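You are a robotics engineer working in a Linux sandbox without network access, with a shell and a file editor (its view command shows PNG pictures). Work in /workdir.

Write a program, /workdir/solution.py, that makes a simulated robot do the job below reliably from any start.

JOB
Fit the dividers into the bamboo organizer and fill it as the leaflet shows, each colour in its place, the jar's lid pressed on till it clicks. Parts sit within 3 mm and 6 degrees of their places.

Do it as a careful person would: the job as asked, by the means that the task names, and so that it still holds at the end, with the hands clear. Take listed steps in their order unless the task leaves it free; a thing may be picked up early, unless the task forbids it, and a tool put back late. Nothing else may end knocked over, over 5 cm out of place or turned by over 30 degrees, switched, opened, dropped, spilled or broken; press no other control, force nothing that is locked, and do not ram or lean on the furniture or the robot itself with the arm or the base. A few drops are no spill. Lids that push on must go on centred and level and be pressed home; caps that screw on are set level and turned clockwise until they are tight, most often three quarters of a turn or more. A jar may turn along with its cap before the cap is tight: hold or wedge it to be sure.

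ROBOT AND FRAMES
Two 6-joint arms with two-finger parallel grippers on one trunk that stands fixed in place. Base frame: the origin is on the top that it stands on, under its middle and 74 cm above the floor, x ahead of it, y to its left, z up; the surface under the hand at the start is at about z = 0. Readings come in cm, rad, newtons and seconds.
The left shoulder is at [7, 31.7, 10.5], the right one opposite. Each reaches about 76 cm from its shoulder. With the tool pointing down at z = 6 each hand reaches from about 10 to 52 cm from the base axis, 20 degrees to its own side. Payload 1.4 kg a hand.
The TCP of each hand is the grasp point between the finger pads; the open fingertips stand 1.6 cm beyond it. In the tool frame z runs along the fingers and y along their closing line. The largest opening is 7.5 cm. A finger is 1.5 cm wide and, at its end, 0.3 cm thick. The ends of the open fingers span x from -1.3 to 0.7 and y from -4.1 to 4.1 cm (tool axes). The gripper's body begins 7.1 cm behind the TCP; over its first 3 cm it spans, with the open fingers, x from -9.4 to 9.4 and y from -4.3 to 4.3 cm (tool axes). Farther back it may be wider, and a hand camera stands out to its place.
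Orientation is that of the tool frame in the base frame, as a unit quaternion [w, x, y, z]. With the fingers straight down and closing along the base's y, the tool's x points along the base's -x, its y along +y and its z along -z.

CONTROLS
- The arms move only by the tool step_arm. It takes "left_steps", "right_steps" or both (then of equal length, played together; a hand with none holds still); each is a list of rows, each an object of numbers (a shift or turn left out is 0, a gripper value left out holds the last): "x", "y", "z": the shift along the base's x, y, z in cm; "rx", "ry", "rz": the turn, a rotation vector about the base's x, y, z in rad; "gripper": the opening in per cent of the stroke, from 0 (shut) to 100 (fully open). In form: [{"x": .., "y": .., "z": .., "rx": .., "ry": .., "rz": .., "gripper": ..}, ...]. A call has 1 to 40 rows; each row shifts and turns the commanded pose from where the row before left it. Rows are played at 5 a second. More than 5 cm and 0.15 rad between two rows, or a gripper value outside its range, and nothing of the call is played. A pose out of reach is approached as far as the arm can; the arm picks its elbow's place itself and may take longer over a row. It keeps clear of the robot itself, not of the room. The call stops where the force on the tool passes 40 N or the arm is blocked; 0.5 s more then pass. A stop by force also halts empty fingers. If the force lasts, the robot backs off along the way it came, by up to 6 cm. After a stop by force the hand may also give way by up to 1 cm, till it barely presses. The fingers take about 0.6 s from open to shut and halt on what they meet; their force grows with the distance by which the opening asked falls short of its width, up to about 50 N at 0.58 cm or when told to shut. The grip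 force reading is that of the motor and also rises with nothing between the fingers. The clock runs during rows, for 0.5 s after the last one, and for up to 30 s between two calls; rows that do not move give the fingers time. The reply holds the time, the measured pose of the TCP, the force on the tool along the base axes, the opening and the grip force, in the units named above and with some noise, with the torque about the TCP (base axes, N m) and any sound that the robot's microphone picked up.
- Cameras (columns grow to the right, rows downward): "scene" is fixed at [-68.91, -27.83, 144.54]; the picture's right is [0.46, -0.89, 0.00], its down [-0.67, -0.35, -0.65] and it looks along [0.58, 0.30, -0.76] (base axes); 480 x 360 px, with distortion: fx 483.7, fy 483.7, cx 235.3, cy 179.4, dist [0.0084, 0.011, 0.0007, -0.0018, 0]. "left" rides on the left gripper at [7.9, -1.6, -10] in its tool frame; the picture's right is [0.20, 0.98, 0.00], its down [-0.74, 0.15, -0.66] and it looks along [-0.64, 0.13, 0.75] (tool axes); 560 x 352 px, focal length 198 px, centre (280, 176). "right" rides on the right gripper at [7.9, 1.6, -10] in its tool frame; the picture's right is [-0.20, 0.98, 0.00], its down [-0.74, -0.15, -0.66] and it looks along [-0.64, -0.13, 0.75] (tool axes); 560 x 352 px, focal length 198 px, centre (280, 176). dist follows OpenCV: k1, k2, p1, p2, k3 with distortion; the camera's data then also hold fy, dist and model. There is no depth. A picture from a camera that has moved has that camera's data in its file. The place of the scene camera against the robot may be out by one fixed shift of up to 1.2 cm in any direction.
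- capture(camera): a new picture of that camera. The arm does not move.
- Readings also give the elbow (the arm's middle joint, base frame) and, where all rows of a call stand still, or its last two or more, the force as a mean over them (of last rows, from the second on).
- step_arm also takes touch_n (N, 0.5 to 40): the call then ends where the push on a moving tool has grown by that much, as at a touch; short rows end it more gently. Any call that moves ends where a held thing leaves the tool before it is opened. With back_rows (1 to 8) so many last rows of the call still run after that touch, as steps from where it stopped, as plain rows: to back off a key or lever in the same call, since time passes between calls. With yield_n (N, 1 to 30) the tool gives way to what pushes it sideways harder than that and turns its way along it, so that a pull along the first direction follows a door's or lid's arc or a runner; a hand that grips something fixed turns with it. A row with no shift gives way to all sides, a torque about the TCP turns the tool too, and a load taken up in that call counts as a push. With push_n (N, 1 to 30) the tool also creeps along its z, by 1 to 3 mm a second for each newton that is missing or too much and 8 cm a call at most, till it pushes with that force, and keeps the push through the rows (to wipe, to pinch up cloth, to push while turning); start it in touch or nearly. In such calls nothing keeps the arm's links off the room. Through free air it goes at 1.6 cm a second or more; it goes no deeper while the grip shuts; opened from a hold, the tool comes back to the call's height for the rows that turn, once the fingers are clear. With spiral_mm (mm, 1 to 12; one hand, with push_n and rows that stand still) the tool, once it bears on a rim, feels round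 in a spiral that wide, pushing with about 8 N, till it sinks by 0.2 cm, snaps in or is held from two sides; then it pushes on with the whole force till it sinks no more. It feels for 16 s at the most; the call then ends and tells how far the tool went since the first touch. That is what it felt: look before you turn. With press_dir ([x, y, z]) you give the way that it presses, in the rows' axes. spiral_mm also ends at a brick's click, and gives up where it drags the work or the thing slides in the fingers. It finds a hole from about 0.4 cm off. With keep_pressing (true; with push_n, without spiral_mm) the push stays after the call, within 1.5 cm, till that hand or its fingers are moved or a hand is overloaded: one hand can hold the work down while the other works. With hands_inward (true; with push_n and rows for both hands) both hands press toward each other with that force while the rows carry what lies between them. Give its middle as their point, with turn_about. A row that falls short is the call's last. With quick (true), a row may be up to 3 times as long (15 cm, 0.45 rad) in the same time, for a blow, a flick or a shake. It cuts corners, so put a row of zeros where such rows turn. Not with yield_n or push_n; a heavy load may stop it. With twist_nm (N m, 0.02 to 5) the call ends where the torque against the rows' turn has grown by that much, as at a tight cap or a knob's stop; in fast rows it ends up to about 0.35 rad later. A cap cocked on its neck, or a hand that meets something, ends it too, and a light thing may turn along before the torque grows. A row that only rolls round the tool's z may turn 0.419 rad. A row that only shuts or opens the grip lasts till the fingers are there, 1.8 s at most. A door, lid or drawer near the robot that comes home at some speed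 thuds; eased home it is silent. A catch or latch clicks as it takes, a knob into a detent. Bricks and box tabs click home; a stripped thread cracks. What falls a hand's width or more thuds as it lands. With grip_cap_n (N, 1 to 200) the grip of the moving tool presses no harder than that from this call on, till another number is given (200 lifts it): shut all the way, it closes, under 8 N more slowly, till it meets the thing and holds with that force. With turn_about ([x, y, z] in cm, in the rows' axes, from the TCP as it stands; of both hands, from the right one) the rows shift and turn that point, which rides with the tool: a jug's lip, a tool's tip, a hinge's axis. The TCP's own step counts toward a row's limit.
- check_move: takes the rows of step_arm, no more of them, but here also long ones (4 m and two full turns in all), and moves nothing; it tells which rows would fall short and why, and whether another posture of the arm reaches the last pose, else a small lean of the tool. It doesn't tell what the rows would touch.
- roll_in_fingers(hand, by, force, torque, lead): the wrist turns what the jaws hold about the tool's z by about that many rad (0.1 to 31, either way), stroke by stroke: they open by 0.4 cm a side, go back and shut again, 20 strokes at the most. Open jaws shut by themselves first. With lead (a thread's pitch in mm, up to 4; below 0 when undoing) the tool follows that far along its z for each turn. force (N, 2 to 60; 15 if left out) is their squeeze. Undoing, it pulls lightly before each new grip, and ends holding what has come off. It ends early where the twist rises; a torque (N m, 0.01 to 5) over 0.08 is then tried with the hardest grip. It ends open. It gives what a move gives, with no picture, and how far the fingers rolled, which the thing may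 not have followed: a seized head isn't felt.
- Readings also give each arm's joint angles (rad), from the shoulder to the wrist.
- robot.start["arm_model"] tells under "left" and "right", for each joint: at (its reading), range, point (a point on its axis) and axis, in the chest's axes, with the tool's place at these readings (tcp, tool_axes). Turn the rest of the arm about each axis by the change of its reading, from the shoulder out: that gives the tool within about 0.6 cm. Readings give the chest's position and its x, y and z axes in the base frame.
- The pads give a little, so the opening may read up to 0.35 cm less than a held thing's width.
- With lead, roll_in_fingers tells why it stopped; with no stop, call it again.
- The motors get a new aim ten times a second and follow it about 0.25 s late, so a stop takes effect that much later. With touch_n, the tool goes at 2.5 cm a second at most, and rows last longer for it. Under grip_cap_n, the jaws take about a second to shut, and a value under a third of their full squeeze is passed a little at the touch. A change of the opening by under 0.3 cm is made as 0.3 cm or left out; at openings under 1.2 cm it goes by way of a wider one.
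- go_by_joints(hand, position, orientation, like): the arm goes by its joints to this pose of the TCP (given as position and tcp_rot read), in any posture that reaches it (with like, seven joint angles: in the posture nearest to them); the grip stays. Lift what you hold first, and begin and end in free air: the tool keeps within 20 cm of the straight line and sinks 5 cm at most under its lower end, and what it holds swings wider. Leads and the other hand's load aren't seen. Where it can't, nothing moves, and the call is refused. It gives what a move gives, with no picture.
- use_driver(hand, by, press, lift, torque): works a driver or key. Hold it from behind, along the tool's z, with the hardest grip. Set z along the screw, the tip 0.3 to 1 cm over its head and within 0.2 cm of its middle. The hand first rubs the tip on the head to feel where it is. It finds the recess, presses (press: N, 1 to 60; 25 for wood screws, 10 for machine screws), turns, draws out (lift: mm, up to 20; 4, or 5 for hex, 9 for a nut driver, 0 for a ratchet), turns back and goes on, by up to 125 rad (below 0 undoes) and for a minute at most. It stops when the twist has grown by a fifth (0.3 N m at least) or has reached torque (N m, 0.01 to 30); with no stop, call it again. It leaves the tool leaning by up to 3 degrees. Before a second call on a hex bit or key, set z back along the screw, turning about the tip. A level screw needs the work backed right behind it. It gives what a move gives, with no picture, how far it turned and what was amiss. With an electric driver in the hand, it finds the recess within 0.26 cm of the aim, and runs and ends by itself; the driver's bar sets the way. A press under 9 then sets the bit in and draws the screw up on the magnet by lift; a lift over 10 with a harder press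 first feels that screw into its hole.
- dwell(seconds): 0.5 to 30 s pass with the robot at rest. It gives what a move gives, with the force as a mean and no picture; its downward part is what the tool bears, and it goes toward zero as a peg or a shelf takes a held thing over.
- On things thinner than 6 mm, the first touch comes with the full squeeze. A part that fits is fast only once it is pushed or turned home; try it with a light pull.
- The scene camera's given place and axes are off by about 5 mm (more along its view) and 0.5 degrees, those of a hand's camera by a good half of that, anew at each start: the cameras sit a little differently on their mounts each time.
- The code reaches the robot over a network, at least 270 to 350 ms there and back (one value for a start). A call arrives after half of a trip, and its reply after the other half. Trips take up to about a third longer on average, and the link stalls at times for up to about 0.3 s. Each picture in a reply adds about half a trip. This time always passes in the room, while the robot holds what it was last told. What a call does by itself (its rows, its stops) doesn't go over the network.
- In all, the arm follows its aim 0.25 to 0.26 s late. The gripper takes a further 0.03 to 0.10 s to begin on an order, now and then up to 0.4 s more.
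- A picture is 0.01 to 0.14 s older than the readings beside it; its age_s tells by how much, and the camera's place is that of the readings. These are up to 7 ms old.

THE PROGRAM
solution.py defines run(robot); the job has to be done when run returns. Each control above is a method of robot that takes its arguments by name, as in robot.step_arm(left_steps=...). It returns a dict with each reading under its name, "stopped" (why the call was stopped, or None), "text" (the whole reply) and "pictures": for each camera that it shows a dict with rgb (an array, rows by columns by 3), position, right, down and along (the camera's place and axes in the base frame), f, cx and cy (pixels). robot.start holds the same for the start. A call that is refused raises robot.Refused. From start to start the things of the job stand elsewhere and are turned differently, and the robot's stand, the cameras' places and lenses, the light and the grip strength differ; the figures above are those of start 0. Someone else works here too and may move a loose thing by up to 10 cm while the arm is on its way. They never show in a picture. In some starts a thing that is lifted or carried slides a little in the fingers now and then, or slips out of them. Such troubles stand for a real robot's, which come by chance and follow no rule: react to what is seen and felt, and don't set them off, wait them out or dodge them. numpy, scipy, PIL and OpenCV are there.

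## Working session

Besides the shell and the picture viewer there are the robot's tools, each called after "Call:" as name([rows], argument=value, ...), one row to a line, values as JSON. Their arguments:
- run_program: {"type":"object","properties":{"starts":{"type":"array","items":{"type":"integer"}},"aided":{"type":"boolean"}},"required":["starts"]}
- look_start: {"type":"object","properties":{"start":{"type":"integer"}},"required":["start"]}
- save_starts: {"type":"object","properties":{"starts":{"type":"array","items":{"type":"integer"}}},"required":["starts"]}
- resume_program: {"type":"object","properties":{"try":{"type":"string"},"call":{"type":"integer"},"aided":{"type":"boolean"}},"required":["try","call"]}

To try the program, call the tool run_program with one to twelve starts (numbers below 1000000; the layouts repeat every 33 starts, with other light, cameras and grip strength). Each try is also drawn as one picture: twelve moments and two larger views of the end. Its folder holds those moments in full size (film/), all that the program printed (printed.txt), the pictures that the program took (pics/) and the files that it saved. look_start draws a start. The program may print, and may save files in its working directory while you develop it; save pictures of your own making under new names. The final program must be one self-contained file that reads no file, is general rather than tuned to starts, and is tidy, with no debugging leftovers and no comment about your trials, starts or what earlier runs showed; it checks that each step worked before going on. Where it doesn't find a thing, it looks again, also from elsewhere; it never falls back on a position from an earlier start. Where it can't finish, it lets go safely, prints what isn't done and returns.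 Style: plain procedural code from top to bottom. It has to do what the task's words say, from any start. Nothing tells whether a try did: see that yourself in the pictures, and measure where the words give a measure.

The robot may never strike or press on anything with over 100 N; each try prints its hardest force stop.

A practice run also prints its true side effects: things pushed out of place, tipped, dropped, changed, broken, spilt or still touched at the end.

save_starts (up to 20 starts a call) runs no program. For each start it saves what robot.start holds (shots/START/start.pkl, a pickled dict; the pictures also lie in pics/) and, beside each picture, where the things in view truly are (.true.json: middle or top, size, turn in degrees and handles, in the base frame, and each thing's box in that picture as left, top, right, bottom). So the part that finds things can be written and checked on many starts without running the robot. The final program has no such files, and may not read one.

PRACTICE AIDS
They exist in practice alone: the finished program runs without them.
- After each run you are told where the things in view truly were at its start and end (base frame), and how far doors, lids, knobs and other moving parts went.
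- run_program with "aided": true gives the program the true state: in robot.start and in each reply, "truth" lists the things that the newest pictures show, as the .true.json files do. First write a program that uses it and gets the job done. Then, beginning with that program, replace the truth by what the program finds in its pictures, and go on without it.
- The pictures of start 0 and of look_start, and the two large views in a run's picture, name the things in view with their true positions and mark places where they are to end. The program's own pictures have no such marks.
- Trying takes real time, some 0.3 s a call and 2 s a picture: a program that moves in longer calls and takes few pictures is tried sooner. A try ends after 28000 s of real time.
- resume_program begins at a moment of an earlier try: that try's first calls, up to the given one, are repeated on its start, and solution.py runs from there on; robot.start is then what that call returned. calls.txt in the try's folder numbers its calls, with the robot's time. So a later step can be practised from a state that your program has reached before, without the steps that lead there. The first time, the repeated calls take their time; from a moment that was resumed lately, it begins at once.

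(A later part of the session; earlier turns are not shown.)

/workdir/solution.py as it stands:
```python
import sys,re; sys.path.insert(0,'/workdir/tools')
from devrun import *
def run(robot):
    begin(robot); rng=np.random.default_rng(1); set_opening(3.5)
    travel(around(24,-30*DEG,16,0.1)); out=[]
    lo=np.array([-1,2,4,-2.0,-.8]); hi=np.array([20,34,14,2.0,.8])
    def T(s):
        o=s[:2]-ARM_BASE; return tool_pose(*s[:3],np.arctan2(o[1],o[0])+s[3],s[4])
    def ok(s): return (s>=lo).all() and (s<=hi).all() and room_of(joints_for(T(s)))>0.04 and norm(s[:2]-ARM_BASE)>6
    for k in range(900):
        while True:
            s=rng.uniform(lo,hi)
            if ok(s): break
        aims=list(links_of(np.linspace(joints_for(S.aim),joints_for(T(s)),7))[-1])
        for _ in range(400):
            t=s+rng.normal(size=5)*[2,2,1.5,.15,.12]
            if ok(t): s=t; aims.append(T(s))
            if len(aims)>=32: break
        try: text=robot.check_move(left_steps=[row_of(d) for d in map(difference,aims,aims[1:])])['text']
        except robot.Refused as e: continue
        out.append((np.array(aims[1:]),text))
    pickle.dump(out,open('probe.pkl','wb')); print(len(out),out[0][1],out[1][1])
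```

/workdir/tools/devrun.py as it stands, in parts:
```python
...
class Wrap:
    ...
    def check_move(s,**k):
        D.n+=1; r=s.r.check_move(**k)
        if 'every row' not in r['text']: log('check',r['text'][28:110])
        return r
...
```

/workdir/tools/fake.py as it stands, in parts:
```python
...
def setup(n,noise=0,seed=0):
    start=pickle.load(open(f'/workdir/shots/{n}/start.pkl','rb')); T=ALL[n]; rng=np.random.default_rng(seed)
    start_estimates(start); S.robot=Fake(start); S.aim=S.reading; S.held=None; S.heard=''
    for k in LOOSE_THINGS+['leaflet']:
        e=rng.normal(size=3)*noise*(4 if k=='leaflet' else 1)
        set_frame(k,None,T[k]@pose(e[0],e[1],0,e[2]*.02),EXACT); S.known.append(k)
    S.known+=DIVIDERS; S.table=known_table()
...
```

```bash
cd /workdir; cat src/k_fallen.py src/y_survey.py src/z_run.py
```

```text
# ---------------------------------------------------------------- finding fallen parts

def is_there(name):
    return name in S.known and name not in S.lost


def filling(name):
    """Points all through a thing, counted from its middle, and their colours."""
    model = SHAPES[name]
    points = model.half * np.random.default_rng(0).uniform(-1, 1, (600, 3))
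    heights = ((points + model.middle) @ model.planes[..., :3].transpose(0, 2, 1) + model.planes[:, None, :, 3]).max(-1)
    inside = np.flatnonzero(heights.min(0) < 0)[:160]
    return points[inside], model.colours[heights.argmin(0)[inside]]


def weigh_evidence(view, name):
    """Add to a view how far off the known things are at each pixel, and its votes for a part's colours."""
    recall(view)
    height, width = view.clear.shape
    pixels = np.dstack(np.meshgrid(np.arange(1.5, width, 4), np.arange(1.5, height, 4)))
    view.depth, known = (np.float32(found).reshape(pixels.shape[:2]).repeat(4, 0).repeat(4, 1)
                         for found in cast(rays_through(view, pixels.reshape(-1, 2)), S.known)[:2])
    view.to_camera, view.votes = inverse(place_of('camera')), {}
    for colour in set(SHAPES[name].colours):
        vote = cv2.blur(2 * view.likely[colour] / (view.likely.sum(0) + 0.3) - 1, (4, 4))
        view.votes[colour] = view.clear * np.minimum(vote, known != colour)
    return view


def votes_at(view, pixels, colours):
    return sum(sample(vote, pixels) * (colours == colour) for colour, vote in view.votes.items())


def support(views, points, colours):
    """How much the views speak for these colours at these points. Hidden points get no votes."""
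    total = 0
    for view in views:
        seen = carry(view.to_camera, points)
        pixels = project(view, seen)
        total += votes_at(view, pixels, colours) * (sample(view.depth, pixels) > seen[..., 2].clip(3) - 0.2)
    return total


def sighting(views, name, near):
    """The point round this one at which the views best show a part's colour, and how well."""
    steps = np.arange(-24, 24.1, 0.75)
    offsets = np.stack(np.meshgrid(steps, steps, [0.3, 1.5, 3, 5, 7]), -1)
    points = offsets + near * [1, 1, 0]
    votes = support(views, points, np.bincount(filling(name)[1]).argmax())
    votes = cv2.blur(np.float32(votes), (2, 2)) - 0.008 * norm(offsets * [1, 1, 3])
    votes[inland(points) < -10] = -1
    return points.reshape(-1, 3)[votes.argmax()], votes.max()


def refined(views, name, place):
    """The pose near this one at which a part's edges fit the views, their share found and its colours' votes."""
    points = filling(name)[0] + SHAPES[name].middle
    for spread in (0.5, 0.2):
        set_frame(name, None, place, EXACT)
        loosen(name, np.repeat([spread, spread / 4], 3), pose(*SHAPES[name].middle))
        information, pull, shares, votes = inverse(uncertainty(name)), np.zeros(6), [], 0
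        for view in views:
            recall(view)
            result = fit(view, [name])
            if agrees(result, -1):
                information, pull = information + result.information, pull + result.information @ result.twist
                shares.append(result.share)
            pixels = project(view, carry(relative(name, 'camera'), points))
            votes += votes_at(view, pixels, cast(rays_through(view, pixels), S.known + [name])[1]).mean()
        place = place @ from_twist(np.linalg.solve(information, pull))
    return place, np.sum(shares) / max(len(shares), 2), votes / len(views)


def poses_in(views, name, near):
    """Poses near a point in which a part would fill the patches of its colours, both ways round."""
    points, colours = filling(name)

    def poses(draws):
        places = pose(*draws[:, :3].T)
        places[:, :3, :3] = Rotation.from_rotvec(draws[:, 3:]).as_matrix()
        return places

    size = SHAPES[name].half.max() / 2 + 0.5
    best, _ = best_draw(lambda draws: support(views, carry(poses(draws), points), colours).mean(-1),
                        [[*near, 0, 0, 0]], np.repeat([size, 1.6], 3),
                        [(0.8, 5000), (0.35, 3000), (0.2, 2000), (0.1, 1200), (0.04, 800)])
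    places = poses(best[None]) @ pose(roll=[0, np.pi])
    if name in DIVIDERS:
        places = np.vstack([places, places @ pose(yaw=np.pi)])
    elif name != 'stand':
        axes = places[:, :3, 2]
        places = pose(*best[:3], np.arctan2(axes[:, 1], axes[:, 0]), np.arccos(axes[:, 2]))
    return places @ pose(*-SHAPES[name].middle)


def locate(name, view, near):
    """If a view shows a part's colour near this point, look from several sides and measure how it lies."""
    S.known = [other for other in S.known if other != name]
    views = [weigh_evidence(view, name)]
    for aside in (-0.9, 0.9, 0, None):
        near, strength = sighting(views[-3:], name, near)
        TRACE('sighting', name, near, strength)
        if strength < 0.35 or is_there(name):
            return
        if aside is not None:
            with suppress(NoWay):
                view = look_at(near, polar(pose(*near))[1] + aside, tilt=(12 + 18 * abs(aside)) * DEG)
                views.append(weigh_evidence(view, name))
    views = views[-3:]
    likely = [place for place in (S.taken_from, seat_of(name)) if norm(place[:3, 3] - near) < 12]
    found = [refined(views, name, place) for place in [*poses_in(views, name, near), *likely]]
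    place, share, votes = max(found, key=lambda match: match[1] + match[2])
    TRACE('located', name, place, [match[1:] for match in found])
    set_frame(name, None, place, np.repeat([0.25, 0.05], 3))
    if share > 0.62:
        S.known.append(name)
        S.lost.discard(name)
        for view in views:
            recall(view)
            follow(view, name)
        if near_seat(name):
            attach(name, PARTS[name].home)
        elif over_organizer(name):
            attach(name, 'organizer')
    note_reply(S.reply)


def search_for(name):
    """Look for a lost thing round its last place, and then all over the table."""
    radius, azimuth, _ = polar(place_of(name))
    spots = [(radius, azimuth, 0), (radius - 7, azimuth + 6 / radius, -0.5), (radius - 7, azimuth - 6 / radius, 0.5),
             (radius + 7, azimuth, 0)] + [(r + 6, a * DEG, 0) for r, a, _, _ in NEAR_LOOKS + FAR_LOOKS]
    for radius, azimuth, aside in spots:
        if is_there(name):
            return
        with suppress(NoWay):
            point = about_base(radius, azimuth, 0)[:3, 3]
            view = look_at(point, azimuth + aside, name)
            if name in PARTS and not is_there(name) and riding_with(name) == [name]:
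                locate(name, view, point)
    if not is_there(name):
        raise NotFound(f'the {name} was not found')


# ---------------------------------------------------------------- setting parts down and standing them up

def rests_for(name):
    """Poses in which a part can stand or lie on the freest spots of the table, or sit in the rack."""
    spots = about_base(*combinations([25, 31, 37, 43], np.arange(-80, 31, 8) * DEG), 0)
    room = inland(spots[:, :3, 3]) + 3
    for other in obstacles(name):
        local = carry(inverse(place_of(other)), spots[:, :3, 3]) - SHAPES[other].middle
        room = np.minimum(room, norm((abs(local) - SHAPES[other].half).clip(0)[:, :2]))
    rests = (spots[np.argsort(-room)[:8], None] @ pose(yaw=np.arange(12) * 30 * DEG)).reshape(-1, 4, 4)
    if len(PARTS[name].turns) > 2:
        radius, _, half_height = SHAPES[name].half
        rests = np.vstack([rests, rests @ pose(-half_height, 0, radius, pitch=np.pi / 2)])
    return rests[clearance(raised(rests, 1), skin_of(name, name), obstacles(name)) > 0.9]


def slots_for(name):
    return place_of('rack') @ pose(0, SLOTS[name], SLOT_FLOOR, [0, np.pi])


def best_rest(name, rests, costs, held):
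    """The rest that costs least for a part that is held at this pose of the hand against it."""
    costs = costs + cost_of_grips(rests @ held, 2.2, loose_for(PARTS[name].width), obstacles(name))
    if not np.isfinite(costs.min(initial=np.inf)):
        raise NoWay(f'the {name} cannot be set down as it is held')
    return rests[costs.argmin()]


def set_down(name, rests, costs):
    """Set the held part down in the rest that costs least, and let go of it."""
    support, entry = ('rack', 1.2) if name in DIVIDERS else (None, 0)
    rest = best_rest(name, rests, costs, relative('hand', name))
    travel(raised(rest, 2.2) @ relative('hand', name))
    rest = inverse(place_of(support)) @ rest
    for offset in TRIAL_OFFSETS:
        for height in (0.9, 0.4):
            look()
            settle(raised(place_of(support) @ rest @ offset, entry + height) @ relative('hand', name), 0.08)
        press_down(3, entry + 0.55)
        if relative(name, support)[2, 3] < rest[2, 3] + 0.6:
            break
    else:
        raise Trouble(f'the {name} cannot be set down')
    let_go(PARTS[name].width)
    set_frame(name, support, rest, np.repeat([0.15, 0.02], 3))
    if stands_upright(name):
        S.fallen.discard(name)
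    look(name)


def put_aside(name):
    """Put the held part down safely: a divider into the rack, another part on the table."""
    rests = slots_for(name) if name in DIVIDERS else rests_for(name)
    set_down(name, rests, 30 * (rests[:, 2, 2] < 0.9) + 0.05 * apart(place_of(name), rests))


def level(name):
    """Turn a divider that has swung in the fingers back, by lowering it onto the table."""
    swung = relative('hand', name)
    upright = pose(*carry(swung, PADS[:3, 3])[0]) @ pose(*-carry(S.grip, PADS[:3, 3])[0]) @ S.grip
    tool = best_rest(name, rests_for(name), 0, upright) @ upright
    depth = -carry(tool @ inverse(swung), SHAPES[name].corners)[:, 2].min()
    travel(raised(tool, depth + 1.5))
    slide(raised(tool, 0.4), 0.25)
    press_down(12, 0.6)
    set_frame(name, 'hand', inverse(upright), EXACT)
    allow_for_moving(name)
    slide(raised(tool, 2.2), 0.5)
    look()


def stands_upright(name):
    return place_of(name)[2, 2] > 0.98


def shift(name):
    """Take a part as it lies and set it down upright, or else in a way from which that can be done."""
    item = PARTS[name]
    rests = slots_for(name) if name in DIVIDERS else rests_for(name)
    reaching = item.odd_costs + cost_of_grips(rests[:, None] @ item.odd_grips, 2.2, wide_for(item.width),
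                                              obstacles(name))
    to_go = np.where(rests[:, 2, 2] > 0.9, 0.05 * apart(place_of(name), rests), np.inf)
    to_go = np.minimum(to_go, (reaching + (reaching + to_go[:, None]).min(0)).min(1) + 8)
    grips = item.turns @ item.odd_grips[:, None]
    grip = cheapest_grip(name, grips, cost_of_taking(name, grips) + (reaching + to_go[:, None]).min(0)[:, None])
    turn = item.turns[apart(grip, grips).min(0).argmin()]
    grasp(name, grip, lift_for(name))
    set_down(name, rests @ inverse(turn), to_go)


# ---------------------------------------------------------------- the survey

# Poses for looking round: radius and azimuth about the arm's base, height and tilt.
NEAR_LOOKS = [(27, 25, 17, 22), (27, -10, 17, 22), (23, -20, 15, 6), (27, -45, 17, 22), (23, -50, 15, 6),
              (22, -80, 15, 6), (16, -70, 14.5, 0), (16, -25, 14.5, 0), (23, 10, 15, 6)]
FAR_LOOKS = [(42, 12, 15, 30), (44, -14, 15, 34), (38, -35, 15, 22), (36, -58, 15, 22), (30, -78, 15, 15)]


def go_and_look_from(radius, azimuth, height, tilt):
    travel(around(radius, azimuth * DEG, height, tilt * DEG))
    return take_picture()


def missing():
    return [name for name in LOOSE_THINGS if name not in S.known or name in S.lost]


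def survey():
    """Look over the table and find everything on it."""
    pictures = [go_and_look_from(*place) for place in NEAR_LOOKS]
    S.table_colour = colour_of_table(pictures)
    views = [make_view(pictures[k]) for k in (2, 8, 1, 0, 3, 4, 5, 7, 6)]
    for view in views[:3]:
        fit_fingers(view)
    for view in views[:5]:
        observe(view, sought=['organizer'])
    for place in FAR_LOOKS:
        if 'organizer' not in S.known:
            views.insert(0, make_view(go_and_look_from(*place)))
            observe(views[0], sought=['organizer'])
    if 'organizer' not in S.known:
        raise NotFound('the organizer was not found')
    find_leaflet(views[:-2])
    turn_organizer_right(views[:4])
    for view in views:
        observe(view)
    note_reply(S.reply)
    radius, azimuth, _ = polar(place_of('organizer'))
    closer = [look_at(about_base(radius, azimuth + aside, 0)[:3, 3] + [0, 0, 3], azimuth + aside, tilt=28 * DEG)
              for aside in (8 * DEG, -8 * DEG)]
    turn_organizer_right(closer)
    if 'leaflet' in S.known:
        radius, azimuth, _ = polar(place_of('leaflet'))
        closer.append(look_at(about_base(min(radius - 6, 50), azimuth, 0)[:3, 3], azimuth, tilt=28 * DEG))
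    find_leaflet(closer + views[:-2])
    for view in closer:
        observe(view)
    for place in FAR_LOOKS:
        if missing():
            observe(make_view(go_and_look_from(*place)))
    S.table = known_table()


# ---------------------------------------------------------------- the job

def error_of(name):
    """How far a part is from its seat: sideways, and up or down at its worst corner."""
    offset = off_seat(name)
    return norm(offset[:2]), abs(offset[2]) + abs(offset[3:5]) @ SHAPES[name].half[1::-1]


def near_seat(name):
    aside, height = error_of(name)
    return name != S.held and aside < 0.9 and height < (0.7 if name == 'lid' else 0.35)


def sits_well(name, tolerance=0.22):
    TRACE('sits', name, off_seat(name), name in S.lost)
    return (is_there(name) and near_seat(name) and (name in DIVIDERS or error_of(name)[0] < tolerance)
            and (name != 'lid' or S.snapped))


def inspect(name):
    """Look at a part in its place until the camera has measured it."""
    seat = seat_of(name)
    azimuth = polar(seat)[1]
    if name in DIVIDERS:
        headings = sorted(azimuth + wrap(yaw_of(seat) + np.array([-2.2, -0.9, 0.9, 2.2]) - azimuth),
                          key=lambda heading: abs(heading - azimuth))[:3]
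    elif name in look(name).seen and error_of(name)[0] < 0.13:
        return
    else:
        headings = azimuth + np.array([0, 0.8, -0.8])
    for heading in headings:
        with suppress(NoWay):
            if name in look_at(seat[:3, 3] + [0, 0, 3], heading, name).seen:
                return
    S.lost.add(name)


def recover():
    """After a trouble, see what the fingers still hold and take the hand clear."""
    name, S.held = S.held, None
    send([{}] * 3)
    if name and still_holds():
        S.held = name
    elif name:
        TRACE('dropped', name, place_of('hand')[:3, 3], None)
        for part in riding_with(name)[::-1]:
            attach(part, None)
            S.known.remove(part)
        if name not in ('stand', 'lid'):
            S.fallen.add(name)
        set_opening(wide_for(S.gripped_width))
    with suppress(Trouble):
        if S.held:
            slide(raised(place_of('hand'), lift_for(name)), 0.5)
        elif name:
            slide(place_of('hand') @ pose(z=-2), 0.6)
            slide(raised(place_of('hand'), max(10 - place_of('hand')[2, 3], 0)))
        elif clearance(place_of('hand')[None], hand_balls(S.opening), obstacles() + ['body zone'])[0] < 1:
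            slide(place_of('hand') @ BACK, 0.6)
    look()


def pick_up(name):
    """Take a part so that it can be put in. If that needs it, move the organizer, the rack or the part first."""
    for attempt in range(4):
        with suppress(NoGrip):
            return grasp(name, choose_grip(name), lift_for(name))
        can_be_taken = np.isfinite(cost_of_taking(name, PARTS[name].grips).min())
        if can_be_taken and stands_upright(name) and attempt % 2 == 0:
            make_way_for(name)
        elif not can_be_taken and S.frames[name].parent == 'rack' and attempt == 0:
            drag('rack', cost_of_emptying)
        else:
            shift(name)
    raise NoGrip(f'there is no grip for the {name}')


def see_to(name):
    """Get a part into its place, trying again when something goes wrong. Tells if it is there."""
    taken_in_try = 0
    for S.tries in range(10):
        try:
            for needed in ('organizer', PARTS[name].home, S.frames[name].parent, name):
                if needed not in (None, 'hand', S.held):
                    search_for(needed)
            if S.held and S.tries > taken_in_try + 1:
                put_aside(name)
            if not near_seat(name):
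                if not S.held:
                    taken_in_try = S.tries
                    pick_up(name)
                put_in(name)
            elif not sits_well(name):
                centre(name)
            inspect(name)
            if sits_well(name):
                return True
        except NotFound as trouble:
            print(f'Stopped: {trouble}.')
            break
        except Trouble as trouble:
            TRACE('trouble', name, trouble, None)
            recover()
    return False


def prepare():
    """Find everything, and bring the organizer and the rack within reach."""
    survey()
    TRACE('snap', 'survey', missing(), None)
    for S.tries in range(6):
        try:
            search_for('organizer')
            search_for('rack')
            arrange()
            middle = place_of('organizer')[:3, 3] + [0, 0, 3]
            if not turn_organizer_right([look_at(middle, polar(pose(*middle))[1], tilt=24 * DEG)], 1.08):
                TRACE('snap', 'arranged', None, None)
                return
        except NotFound:
            raise
        except Trouble as trouble:
            TRACE('trouble', 'arrange', trouble, None)
            recover()


def out_of_place():
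    """Look over the filled organizer. Gives the parts that do not sit well."""
    azimuth = polar(place_of('organizer'))[1]
    for aside in (-0.5, 0.5):
        with suppress(NoWay):
            look_at(place_of('organizer')[:3, 3] + [0, 0, 5], azimuth + aside, *PARTS, tilt=24 * DEG)
    for name in PARTS:
        if not sits_well(name, 0.26):
            inspect(name)
    return [name for name in PARTS if not sits_well(name, 0.26)]


def leave():
    """Put down what the hand still holds, and take it clear of everything."""
    if S.held:
        with suppress(Trouble):
            put_aside(S.held)
    if S.held:
        with suppress(Trouble):
            press_down(3, lowest_point(S.held))
        with suppress(Trouble):
            let_go(PARTS[S.held].width)
    for azimuth in (-40, 0, -70):
        with suppress(Trouble):
            return travel(around(24, azimuth * DEG, 17, 0.3))


def run(robot):
    S.robot = robot
    start_estimates(robot.start)
    to_do = list(PARTS)
    try:
        prepare()
        for _ in range(3):
            while to_do and see_to(to_do[0]):
                TRACE('snap', to_do[0], True, None)
                to_do.pop(0)
            if to_do:
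                break
            to_do = out_of_place()
            if not to_do:
                break
    except (Trouble, robot.Refused) as trouble:
        TRACE('trouble', 'run', trouble, None)
        print(f'Stopped: {trouble}.')
    with suppress(robot.Refused):
        leave()
    print('Not done: ' + ', '.join(to_do) + '.' if to_do else 'All parts are in place.')
```

```bash
cd /workdir; cat build.py tools/devrun.py tools/full_dev.py tools/fake.py tools/sumlog.py tools/see.py tools/lab.py tools/ed.py
```

```text
import glob,sys
src=''.join(open(f).read() for f in sorted(glob.glob('/workdir/src/*.py')))
open('/workdir/main.py','w').write(src)
"""dev harness: counts calls, logs to log.txt, stores snapshots"""
import sys,pickle,os,time,traceback,copy; sys.path.insert(0,'/workdir'); sys.path.insert(0,'/workdir/tools')
os.environ['OMP_NUM_THREADS']='1'
import main as M
from main import *
np.set_printoptions(precision=2,suppress=True,linewidth=200)
D=SimpleNamespace(n=0,looks=0,truth=None,t0=time.time())
def log(*a):
    with open('log.txt','a') as f: print('%4d'%D.n,*a,file=f)
def snapshot():
    return {k:v for k,v in vars(S).items() if k not in('robot','reply')}|{'reply':{k:v for k,v in S.reply.items() if k!='pictures'},'calls':D.n,'looks':D.looks}
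def save(tag): pickle.dump(snapshot(),open(f'snap_{tag}.pkl','wb')); log('SNAP',tag)
def restore(path):
    d=pickle.load(open(path,'rb')); D.n=d.pop('calls'); D.looks=d.pop('looks'); vars(S).update(d)
class Wrap:
    def __init__(s,r): s.r=r; s.start=r.start; s.Refused=r.Refused
    def step_arm(s,**k):
        D.n+=1; r=s.r.step_arm(**k)
        if r['stopped']: log('STOP',r['stopped'])
        if 'heard' in r['text']: log('SOUND',r.get('heard'))
        return r
    def check_move(s,**k):
        D.n+=1; r=s.r.check_move(**k)
        if 'every row' not in r['text']: log('check',r['text'][28:110])
        return r
    def capture(s,**k):
        D.n+=1; r=s.r.capture(**k); D.truth=r.get('truth'); D.looks+=1
        if D.truth: watch(D.truth)
        if k['camera']=='left':
            d=snapshot(); d['covariance']=d['covariance']; p=dict(r['pictures']['left'])
            pickle.dump((d,p,D.truth),open('look_%04d.pkl'%D.n,'wb'))
        return r
def pol(T):
    o=T[:2,3]-ARM_BASE; az=np.arctan2(o[1],o[0]); return 'r%.0f az%.0f h%.0f'%(norm(o),az/DEG,wrap(yaw_of(T)+np.pi-az)/DEG)
def tilt(G): return np.arctan2(G[:2,2]@-G[:2,0],-G[2,2]*norm(G[:2,0]))/DEG
def trace(k,name,a,b):
    if k=='grip': log('grip',name,'cost %.1f'%a,b[:3,3],'tilt %.0f'%tilt(b))
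    elif k=='handle': log('handle',name,np.array(a),b[:3,3],'tilt %.0f'%tilt(b))
    elif k=='way': log('way',name,a,pol(b[0]),'->',pol(b[-1]))
    elif k in('over','start','started'): log(k,name,deg(a),b)
    elif k=='snap': log('RESULT',name,a); save(name.replace(' ','_'))
    elif k=='flip': log('flip',np.array(name))
    elif k in SHAPES or k=='fingers': pass
    elif k=='follow':
        if a and a.share<0.6: log('weak',name,'%.2f len %d'%(a.share,a.length))
    elif k=='found':
        if a[:3,3].any(): log('FOUND',name,a[:3,3],'->',place_of(name)[:3,3])
    elif k=='located': log(k,name,a[:3,3],'axis',a[:3,2],np.array(b).ravel())
    elif k=='press': log(k,'%.2f'%a,b)
    elif k=='sits': log('SITS',name,deg(a),'LOST' if b else '')
    elif k=='trouble': log('TROUBLE',name,a,'at',[f.name for f in traceback.extract_tb(a.__traceback__)][1:])
    else: log(k,name,a,b)
M.TRACE=trace
def begin(robot,snap=None):
    S.robot=Wrap(robot)
    if snap: restore(snap)
    else: start_estimates(robot.start)
def deg(t): return np.r_[t[:3],t[3:]/DEG]
def status(name):
    log('  off',deg(off_seat(name)),'lag',difference(S.aim,S.reading)[:3],'F',np.array(S.reply['left_contact_force']),'op %.2f'%S.opening,'inhand',deg(to_twist(inverse(D.grip)@relative(name,'hand'))) if S.held else '')
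def begin_at(robot,run,call,closely=()):
    """resume right after the capture of a look"""
    d,p,tr=pickle.load(open(f'/workdir/runs/{run}/look_{call:04d}.pkl','rb')); D.n=d.pop('calls'); D.looks=d.pop('looks'); vars(S).update(d)
    S.robot=SimpleNamespace(capture=lambda camera:{'pictures':{'left':p}}); look(*closely); S.robot=Wrap(robot)

NAMES={'organizer':'bamboo organizer','stand':'lipstick stand','jar':'cotton swab jar','lid':'jar lid'}
def true_name(n): return NAMES.get(n) or (' '.join(n.split()[-2:]).replace('polish','nail polish'))
D.seen={}; D.hand=None
def watch(truth):
    """log true disturbances: things that moved on the table, parts that slid in the fingers"""
    for t in truth:
        n=t['name']
        if 'divider' in n or 'centre' not in t: continue
        c=np.array(t['centre']); old=D.seen.get(n); D.seen[n]=(c,t['tilt'])
        mine=[k for k in SHAPES if true_name(k)==n]
        if old and not(mine and S.frames[mine[0]].parent) and (norm(c-old[0])>0.7 or abs(t['tilt']-old[1])>10): log('TRUE moved',n,old[0],'->',c,'tilt',t['tilt'])
    if S.held in PARTS and S.frames[S.held].parent=='hand':
        n=S.held; c=(place_of(n)@pose(z=SHAPES[n].half[2]))[:3,3]; ts=[t for t in truth if t['name']==true_name(n)]
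        if ts:
            t=min(ts,key=lambda t:norm(t['centre']-c)); e=t['centre']-c; et=t['tilt']-np.arccos(min(1,place_of(n)[2,2]))/DEG
            if abs(e[2])>0.35 or abs(et)>4: log('TRUE inhand',n,e,'tilt',t['tilt'],'(%.0f)'%et,'op',S.opening)
import sys; sys.path.insert(0,'/workdir/tools')
from devrun import *
def run(robot):
    try: M.run(Wrap(robot)); save('end')
    except Exception: log('CRASH',traceback.format_exc()); print('CRASH')
    log('time',time.time()-D.t0)
from lab import *
import os
ALL=pickle.load(open('/workdir/tools/layouts.pkl','rb'))
class Fake:
    def __init__(s,start): s.start=start; s.T=read_pose(start); s.op=7.5; s.t=0; s.n=0
    def step_arm(s,left_steps,**k):
        s.n+=1
        for r in left_steps:
            st=np.array([r.get(a,0) for a in('x','y','z','rx','ry','rz')]); assert norm(st[:3])<5 and norm(st[3:])<0.15,st
            s.T=shifted(s.T,st); s.t+=.2
            if 'gripper' in r: s.op=r['gripper']*.075 or s.width
        return dict(left_position=s.T[:3,3],left_tcp_rot=np.roll(Rotation.from_matrix(s.T[:3,:3]).as_quat(),1),left_opening=s.op,left_contact_force=[0,0,0],left_gripper_force=0,stopped=None,text='click',t=s.t)
def setup(n,noise=0,seed=0):
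    start=pickle.load(open(f'/workdir/shots/{n}/start.pkl','rb')); T=ALL[n]; rng=np.random.default_rng(seed)
    start_estimates(start); S.robot=Fake(start); S.aim=S.reading; S.held=None; S.heard=''
    for k in LOOSE_THINGS+['leaflet']:
        e=rng.normal(size=3)*noise*(4 if k=='leaflet' else 1)
        set_frame(k,None,T[k]@pose(e[0],e[1],0,e[2]*.02),EXACT); S.known.append(k)
    S.known+=DIVIDERS; S.table=known_table()
M.look=lambda *a:SimpleNamespace(seen=set(S.known))
oc=M.close_on
def co(name,grip,width,*a): S.robot.width=width; oc(name,grip,width,*a)
M.close_on=co
def pol(T):
    o=T[:2,3]-ARM_BASE; az=np.arctan2(o[1],o[0]); return 'r%.0f az%.0f h%.0f'%(norm(o),az/DEG,wrap(yaw_of(T)+np.pi-az)/DEG)
def tilt(G): return np.arctan2(G[:2,2]@-G[:2,0],-G[2,2]*norm(G[:2,0]))/DEG
msg=[]
def tr(k,name,a,b):
    if k=='grip': msg.append('%s%.1f'%(name[:2],a))
    if k=='handle': msg.append('[%s %d/%d c%.0f t%.0f]'%(name[:3],*a,tilt(b)))
M.TRACE=tr
def state(): return {k:place_of(k) for k in S.known if k not in DIVIDERS or 1}
if __name__=='__main__':
  ims=[]
  for n in map(int,sys.argv[1:]) if sys.argv[1:] else range(33):
    setup(n,float(os.environ.get('N',0)),int(os.environ.get('SEED',0))); msg.clear(); t0=time.time()
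    try:
        travel(around(27,0,17,.4))
        M.arrange()
        for k,c in (('organizer',cost_of_filling),('rack',cost_of_emptying)): msg.append(pol(place_of(k))+' c%.0f'%c(place_of(k)[None])[0])
        ims.append(topview(state(),2.2,label=str(n),extra=[(carry(ALL[n][k],SHAPES[k].middle+SHAPES[k].half*np.array([[1,1,0],[1,-1,0],[-1,-1,0],[-1,1,0]])),(0,255,0)) for k in('organizer','rack')]))
        for k in PARTS:
            try: choose_grip(k)
            except Trouble: msg.append('!way '+k); M.make_way_for(k); msg.append(pol(place_of('organizer'))); choose_grip(k)
            set_frame(k,PARTS[k].home,PARTS[k].place,EXACT)
    except Trouble as e: msg.append('!!! '+str(e))
    print(n,' '.join(m for m in msg if m[0]=='[' or m[0]=='!' or ' ' in m or float(m[2:])>4),'%.0fs'%(time.time()-t0),flush=True)
  cv2.imwrite('/workdir/v/a.png',sheet(ims,7))
"""sumlog.py RUNNO [pattern]: short summary of a batch"""
import sys,glob,re
pat=sys.argv[2] if len(sys.argv)>2 else 'TRUE|TROUBLE|CRASH|Error|FOUND|dropped|STOP|thud'
for d in sorted([f[:-8] for f in glob.glob(f'/workdir/runs/{int(sys.argv[1]):03d}_start*/log.txt')],key=lambda d:int(d.split('start')[-1])):
    L=open(d+'/log.txt').read().split('\n'); n=int(d.split('start')[-1])
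    bad=[re.search('RESULT (.*) False',l)[1] for l in L if re.search('RESULT .* False',l)]
    print('==',n,'(%d)'%(n%33),'ok',sum('RESULT' in l and 'True' in l for l in L),'bad',bad,[l.split()[0]+'c '+l.split()[2][:4]+'s' for l in L if ' time ' in l])
    last=None;k=0
    for l in L:
        if re.search(pat,l):
            l=re.sub(' +',' ',l).replace('[ ','[').replace("'",''); key=re.sub(r'[-\d.]+','',l).replace(' ','')
            if key!=last:
                k+=1
                if k<=int(sys.argv[3] if len(sys.argv)>3 else 12): print('  ',l[:150])
            last=key
"""see.py RUN call... [k=2] [crop=x0,y0,x1,y1] [raw=1] : replay looks and overlay"""
from lab import *
import glob
def load(run,call):
    call=max(k for k in (int(f[-8:-4]) for f in glob.glob(f'/workdir/runs/{run}/look_*')) if k<=call)
    d,p,tr=pickle.load(open(f'/workdir/runs/{run}/look_{call:04d}.pkl','rb')); d.pop('calls'); d.pop('looks'); vars(S).update({'tries':0,'random':np.random.default_rng(0)}|d); return p,tr
def replay(run,call,closely=()):
    p,tr=load(run,call); S.robot=SimpleNamespace(capture=lambda camera:{'pictures':{'left':p}})
    mv=M.make_view; keep=[]
    M.make_view=lambda q:keep.append(mv(q)) or keep[0]
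    try: seen=M.look(*closely)
    finally: M.make_view=mv
    return keep[0],tr
if __name__=='__main__':
    o=dict(a.split('=') for a in sys.argv[2:] if '=' in a); ims=[]
    for c in [int(a) for a in sys.argv[2:] if '=' not in a]:
        v,tr=replay(sys.argv[1],c,o['closely'].split(',') if 'closely' in o else ()); k=float(o.get('k',1)); k=int(k); crop=eval(o.get('crop','(0,0,560,280)'))
        print(c,'seen',sorted(v.seen),'lost',S.lost)
        if o.get('raw'): ims.append(cv2.resize(v.rgb[crop[1]:crop[3],crop[0]:crop[2],::-1].astype(np.uint8),None,fx=k,fy=k,interpolation=cv2.INTER_CUBIC))
        if o.get('raw')!='2': ims.append(overlay(v,k=k,crop=crop))
        cv2.putText(ims[-1],str(c),(3,14),0,.5,(0,0,255),2)
    cv2.imwrite('/workdir/v/a.png',sheet(ims,int(o.get('n',3))))
import sys,pickle,copy,time; sys.path.insert(0,'/workdir'); sys.path.insert(0,'/workdir/tools')
import main as M
from main import *
from mont import sheet
np.set_printoptions(precision=2,suppress=True,linewidth=170)
def truth_things(tr):
    """name -> pose from a truth list"""
    out={}; ds=[]
    for t in tr:
        n=t['name']; c=t['centre'] if 'centre' in t else None
        if c is None: continue
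        T=pose(c[0],c[1],t['foot_top_z'][0],t['yaw']*DEG)
        if 'divider' in n: ds.append((n,T)); continue
        n={'bamboo organizer':'organizer','lipstick stand':'stand','cotton swab jar':'jar','jar lid':'lid'}.get(n,n.replace('nail ',''))
        if n in SHAPES and n!='leaflet': out[n]=T
    if len(ds)==5:
        c=np.mean([T[:3,3] for n,T in ds],0); R=pose(c[0],c[1],0,yaw_of(ds[0][1])); out['rack']=R
        for n,T in ds:
            y=(inverse(R)@T)[1,3]; out[min(SLOTS,key=lambda k:abs(SLOTS[k]-y))]=T
    return out
def load7(n):
    L=pickle.load(open(f'/workdir/runs/007_start{n}/log.pkl','rb')); T={}
    for l in [L[0]['start']]+L[1:]:
        for k,v in truth_things(l['truth']).items(): T.setdefault(k,v)
    return L[0]['start'],L[1:-1],T
def overlay(view,names=None,k=2,crop=None,mask=True):
    im=cv2.resize(view.rgb[...,::-1].astype(np.uint8),None,fx=k,fy=k,interpolation=cv2.INTER_CUBIC)
    for n in names or S.known:
        e=visible_edges(view,[n])
        for p,a,b in zip(e.pixels,e.inner,e.outer):
            q=((p+0.5)*k-0.5); cv2.circle(im,(int(q[0]*16),int(q[1]*16)),12,(0,255,0) if a!=b else (255,255,0),-1,cv2.LINE_AA,4)
    if mask:
        c=cv2.resize(view.clear,None,fx=k,fy=k,interpolation=cv2.INTER_NEAREST); im[cv2.morphologyEx(c,cv2.MORPH_GRADIENT,np.ones((2,2)))>0]=(255,0,255)
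    if crop: im=im[crop[1]*k:crop[3]*k,crop[0]*k:crop[2]*k]
    return im
def table_colour0(L):
    px=np.vstack([l['pic']['rgb'][:130:4,::4].reshape(-1,3) for l in L]).astype(float)
    c=np.median(px,0)
    for tol in (0.3,0.15,0.08,0.05):
        f=np.log((px+6)/(c+6)); m=(np.abs(f[:,0]-f[:,1])<tol)&(np.abs(f[:,2]-f[:,1])<tol)&(np.abs(f[:,1])<0.5)
        c=np.median(px[m],0)
    return c
def setview(l):
    note_reply(l['r']); v=make_view(l['pic']); v.clear=clear_of_hand(v,FINGERS); note_reading(v.reading); return v
PAL=np.array([(90,90,90),(255,255,255),(0,0,0),(230,180,90),(250,240,190),(120,50,20),(255,0,0),(0,200,200),(255,255,0),(0,0,255),(255,130,200),(255,120,0),(150,0,200),(0,220,0)],float)[:,::-1]
def classes(v): return np.einsum('cyx,ck->yxk',v.likely/(v.likely.sum(0)+0.5),PAL).astype(np.uint8)
def debug_fit(v,names):
    ims=[]; orig=M.edge_peaks
    def eo(view,e,reach):
        o,c=orig(view,e,reach); im=view.rgb[...,::-1].astype(np.uint8).copy()
        for p,n,a,b in zip(e.pixels,e.normals,o[0],c[0]):
            if b>0.02: cv2.line(im,tuple((p*16).astype(int)),tuple(((p+n*a)*16).astype(int)),(0,int(255*min(1,2*b)),int(255*(1-min(1,2*b)))),1,cv2.LINE_AA,4)
            cv2.circle(im,tuple(p.round().astype(int)),0,(255,0,0),-1)
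        cv2.putText(im,str(reach),(5,20),0,0.6,(0,0,255),2); ims.append(im[:260]); return o,c
    M.edge_peaks=eo; r=fit(v,names); M.edge_peaks=orig
    cv2.imwrite('/workdir/v/a.png',sheet([classes(v)[:260]]+ims,3)); return r
LEAF={0:(55.8,7.7,-35),1:(56.7,5.4,-31),2:(48.6,-13.9,-104),3:(54.7,-13.3,-93),4:(57.4,-11.3,-98),5:(55,-20,-84),6:(57.4,6.9,-52),7:(46.5,3.1,-53),8:(57.8,-15.4,-81),9:(61.6,18.8,-61),10:(61.6,-6.5,-95),11:(59.1,19.6,-42),12:(46.8,12.6,-40),13:(46.2,3.9,-41),14:(44.7,-10.2,-97),15:(44.9,4.8,-50),16:(54.2,-12.6,-103),17:(63,18.8,-52),18:(62.1,18.3,-40),19:(52.2,-15.1,-80),20:(51.4,9.2,-43),21:(60.1,23.5,-44),22:(45,-19,-69),23:(56.5,7.9,-59),24:(58.2,9.8,-27),25:(60.5,9.8,-63),26:(52.6,12.1,-33),27:(56.8,9,-55),28:(48.9,10.6,-45),29:(58.2,19.1,-34),30:(53.6,10.9,-49),31:(50.7,5.9,-53),32:(58.7,12.5,-49)}
def layout(n):
    import glob,json
    tr=[]
    for f in sorted(glob.glob(f'/workdir/shots/{n}/pics/*.true.json'),key=lambda f:'scene' not in f):
        j=json.load(open(f)); j=j if isinstance(j,list) else j.get('things',j)
        for t in j:
            if not any(t['name']==u['name'] and t.get('centre')==u.get('centre') for u in tr): tr.append(t)
    T=truth_things(tr); x,y,a=LEAF[n]; T['leaflet']=pose(x,y,0,a*DEG)
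    return pickle.load(open(f'/workdir/shots/{n}/start.pkl','rb')),T
def topview(T,k=3.4,extra=(),label=''):
    im=np.full((int(105*k),int(110*k),3),70,np.uint8); P=lambda p:np.stack([(65-p[...,1])*k,(92-p[...,0])*k],-1)
    for r in (45,55,65): cv2.circle(im,tuple(P(ARM_BASE).astype(int)),int(r*k),(100,100,100),1)
    cv2.circle(im,tuple(P(ARM_BASE).astype(int)),int(5*k),(0,0,0),-1); cv2.circle(im,tuple(P(np.zeros(2)).astype(int)),int(6*k),(0,0,0),-1)
    for n,X in T.items():
        m=SHAPES[n]; cv2.fillConvexPoly(im,cv2.convexHull(P(carry(X,m.corners)).astype(np.int32)),tuple(PAL[m.colours[-1]]) if n!='leaflet' else (160,160,160))
    for n in ('organizer','rack'):
        if n in T: q=P(carry(T[n],np.array([[0,0,0],[-9.,0,0]]))).astype(int); cv2.arrowedLine(im,tuple(q[0]),tuple(q[1]),(0,0,255),1,tipLength=.3)
    for pts,c in extra: cv2.polylines(im,[P(np.array(pts)).astype(np.int32)],True,c,1)
    cv2.putText(im,label,(4,18),0,.6,(255,255,255),2); return im
def sub(p,old,new,count=1):
    p='/workdir/src/'+p; s=open(p).read(); assert s.count(old)>=1,('NOT FOUND',old[:60]); assert count!=1 or s.count(old)==1,('MANY',old[:60]); open(p,'w').write(s.replace(old,new))
def fn(p,name,new):
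    """replace a top-level function"""
    import re
    p='/workdir/src/'+p; s=open(p).read(); m=re.search(r'^def %s\(.*?(?=^\S|\Z)'%name,s[:],re.S|re.M)
    a=s.index('def %s('%name); b=re.search(r'\n\n\n(?=\S)',s[a:]); b=a+b.start()+1 if b else len(s)
    open(p,'w').write(s[:a]+new.strip('\n')+'\n'+s[b:] if new.strip() else s[:a]+s[b+2:])
```

```bash
cd /workdir; export OMP_NUM_THREADS=1 OPENBLAS_NUM_THREADS=1
python3 - <<'E'
p='/workdir/tools/fake.py'; s=open(p).read()
s=s.replace("def setup(n,","    def check_move(s,**k): return {'text':'every row is in reach'}\ndef setup(n,")
open(p,'w').write(s)
E
python3 build.py; cd tools; (python3 fake.py 0 1 2 3 4 5 6 7 8 9 10 11 12 13 14 15 16 > /tmp/f1.txt 2>&1 &) ; timeout 560 python3 fake.py 17 18 19 20 21 22 23 24 25 26 27 28 29 30 31 32 > /tmp/f2.txt 2>&1; sleep 15; cat /tmp/f1.txt /tmp/f2.txt | cut -c1-220
```

```text
0 [org 21/21 c0 t0] r32 az-10 h-6 c9 r46 az21 h43 c0 li7.3 8s
1 [org 27/27 c0 t0] [rac 3/3 c2 t25] r38 az-16 h-18 c18 r53 az10 h23 c0 se5.0 te4.4 li7.3 9s
2 [org 37/37 c2 t16] [rac 21/21 c12 t56] r44 az-35 h-26 c39 r56 az-14 h-2 c0 se4.5 fi5.2 sh5.5 or5.9 li7.3 7s
3 [org 23/23 c1 t16] [rac 29/29 c6 t56] r44 az-30 h-37 c31 r56 az-6 h-5 c0 li7.4 7s
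4 [org 19/19 c1 t16] [rac 27/27 c6 t56] r38 az-33 h-31 c25 r56 az-16 h-2 c0 li7.3 8s
5 [org 29/29 c1 t0] [rac 22/31 c13 t56] [rac 9/9 c3 t44] r44 az-10 h-24 c35 r57 az-33 h1 c0 fi4.5 li7.3 9s
6 [org 25/25 c0 t0] [rac 5/5 c3 t36] r35 az-13 h-16 c25 r55 az11 h11 c0 li7.2 9s
7 [org 21/21 c0 t0] r32 az-9 h-12 c13 r52 az20 h20 c0 li7.3 7s
8 [org 32/41 c1 t32] [org 9/9 c1 t16] [rac 33/33 c18 t56] r45 az-12 h-61 c45 r56 az-33 h0 c0 sh4.9 st5.9 li7.4 8s
9 [org 21/21 c0 t0] [rac 5/5 c2 t25] r31 az-12 h-6 c10 r49 az12 h43 c0 li7.7 8s
10 [org 39/39 c1 t16] [rac 24/27 c6 t56] [rac 3/3 c3 t36] r35 az-4 h-39 c24 r56 az-13 h3 c0 se4.3 li7.3 8s
11 [org 19/19 c0 t0] r33 az-12 h-9 c12 r50 az22 h-4 c0 te4.7 li7.3 7s
12 [org 23/23 c0 t0] [rac 5/5 c3 t36] r32 az-5 h-16 c24 r54 az17 h14 c0 ye6.1 li7.3 9s
13 [org 21/21 c0 t0] [rac 15/15 c11 t36] r32 az-11 h-13 c17 r50 az10 h35 c0 li7.3 8s
14 [org 39/39 c3 t16] [rac 20/29 c17 t56] [rac 9/9 c3 t44] r45 az-9 h-41 c36 r57 az-31 h-2 c2 fi4.3 li7.4 8s
15 [org 21/21 c0 t0] [rac 9/9 c3 t36] r32 az-3 h-14 c7 r48 az19 h41 c0 li7.3 9s
16 [org 35/35 c2 t32] [rac 24/29 c8 t56] [rac 5/5 c3 t36] r41 az-7 h-45 c29 r56 az-23 h1 c0 li7.5 8s
17 [org 31/31 c0 t0] [rac 5/5 c3 t36] r33 az-10 h-16 c24 r54 az16 h10 c0 li7.4 9s
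18 [org 27/27 c0 t0] r33 az-13 h-14 c10 r49 az26 h33 c0 ye4.1 li7.3 7s
19 [org 25/25 c1 t32] [rac 33/33 c8 t56] r48 az-35 h-33 c49 r55 az-10 h-8 c0 fi5.9 li7.4 8s
20 [org 27/27 c0 t0] [rac 7/7 c3 t36] r34 az-10 h-17 c13 r52 az15 h21 c0 te4.6 ye5.8 li7.3 9s
21 [org 25/25 c0 t0] r33 az-5 h-16 c23 r54 az21 h2 c0 li7.4 7s
22 [org 17/17 c1 t0] [rac 29/29 c14 t56] r43 az-33 h-28 c31 r56 az-11 h1 c0 li7.4 7s
23 [org 19/19 c0 t0] r31 az-8 h-13 c17 r51 az19 h3 c0 ye10.4 li7.4 7s
24 [org 33/33 c0 t0] [rac 5/5 c2 t25] r33 az-12 h-16 c13 r52 az12 h21 c0 li7.4 9s
25 [org 19/19 c0 t0] r33 az-13 h-11 c18 r51 az25 h27 c0 te5.0 li7.4 7s
26 [org 23/23 c0 t0] [rac 5/5 c3 t25] r33 az-5 h-14 c12 r52 az17 h22 c0 li7.3 9s
27 [org 23/23 c0 t0] [rac 9/9 c3 t44] r34 az-9 h-15 c18 r52 az17 h29 c0 li7.3 9s
28 [org 25/25 c0 t0] [rac 5/5 c2 t25] r32 az-9 h-11 c16 r53 az10 h21 c0 te6.8 li7.3 9s
29 [org 23/23 c0 t0] r31 az-10 h-0 c8 r48 az19 h49 c3 li7.5 7s
30 [org 25/25 c0 t0] r29 az-4 h-13 c17 r52 az14 h12 c0 li7.6 7s
31 [org 25/25 c0 t0] [rac 5/5 c3 t25] r35 az-9 h-13 c13 r52 az13 h22 c0 se4.2 li7.2 8s
32 [org 29/29 c0 t0] [rac 11/11 c4 t36] r34 az-12 h-18 c9 r49 az11 h38 c0 li7.2 9s
```

```bash
cd /workdir; cp tools/full_dev.py solution.py
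```

```text
(no output)
```

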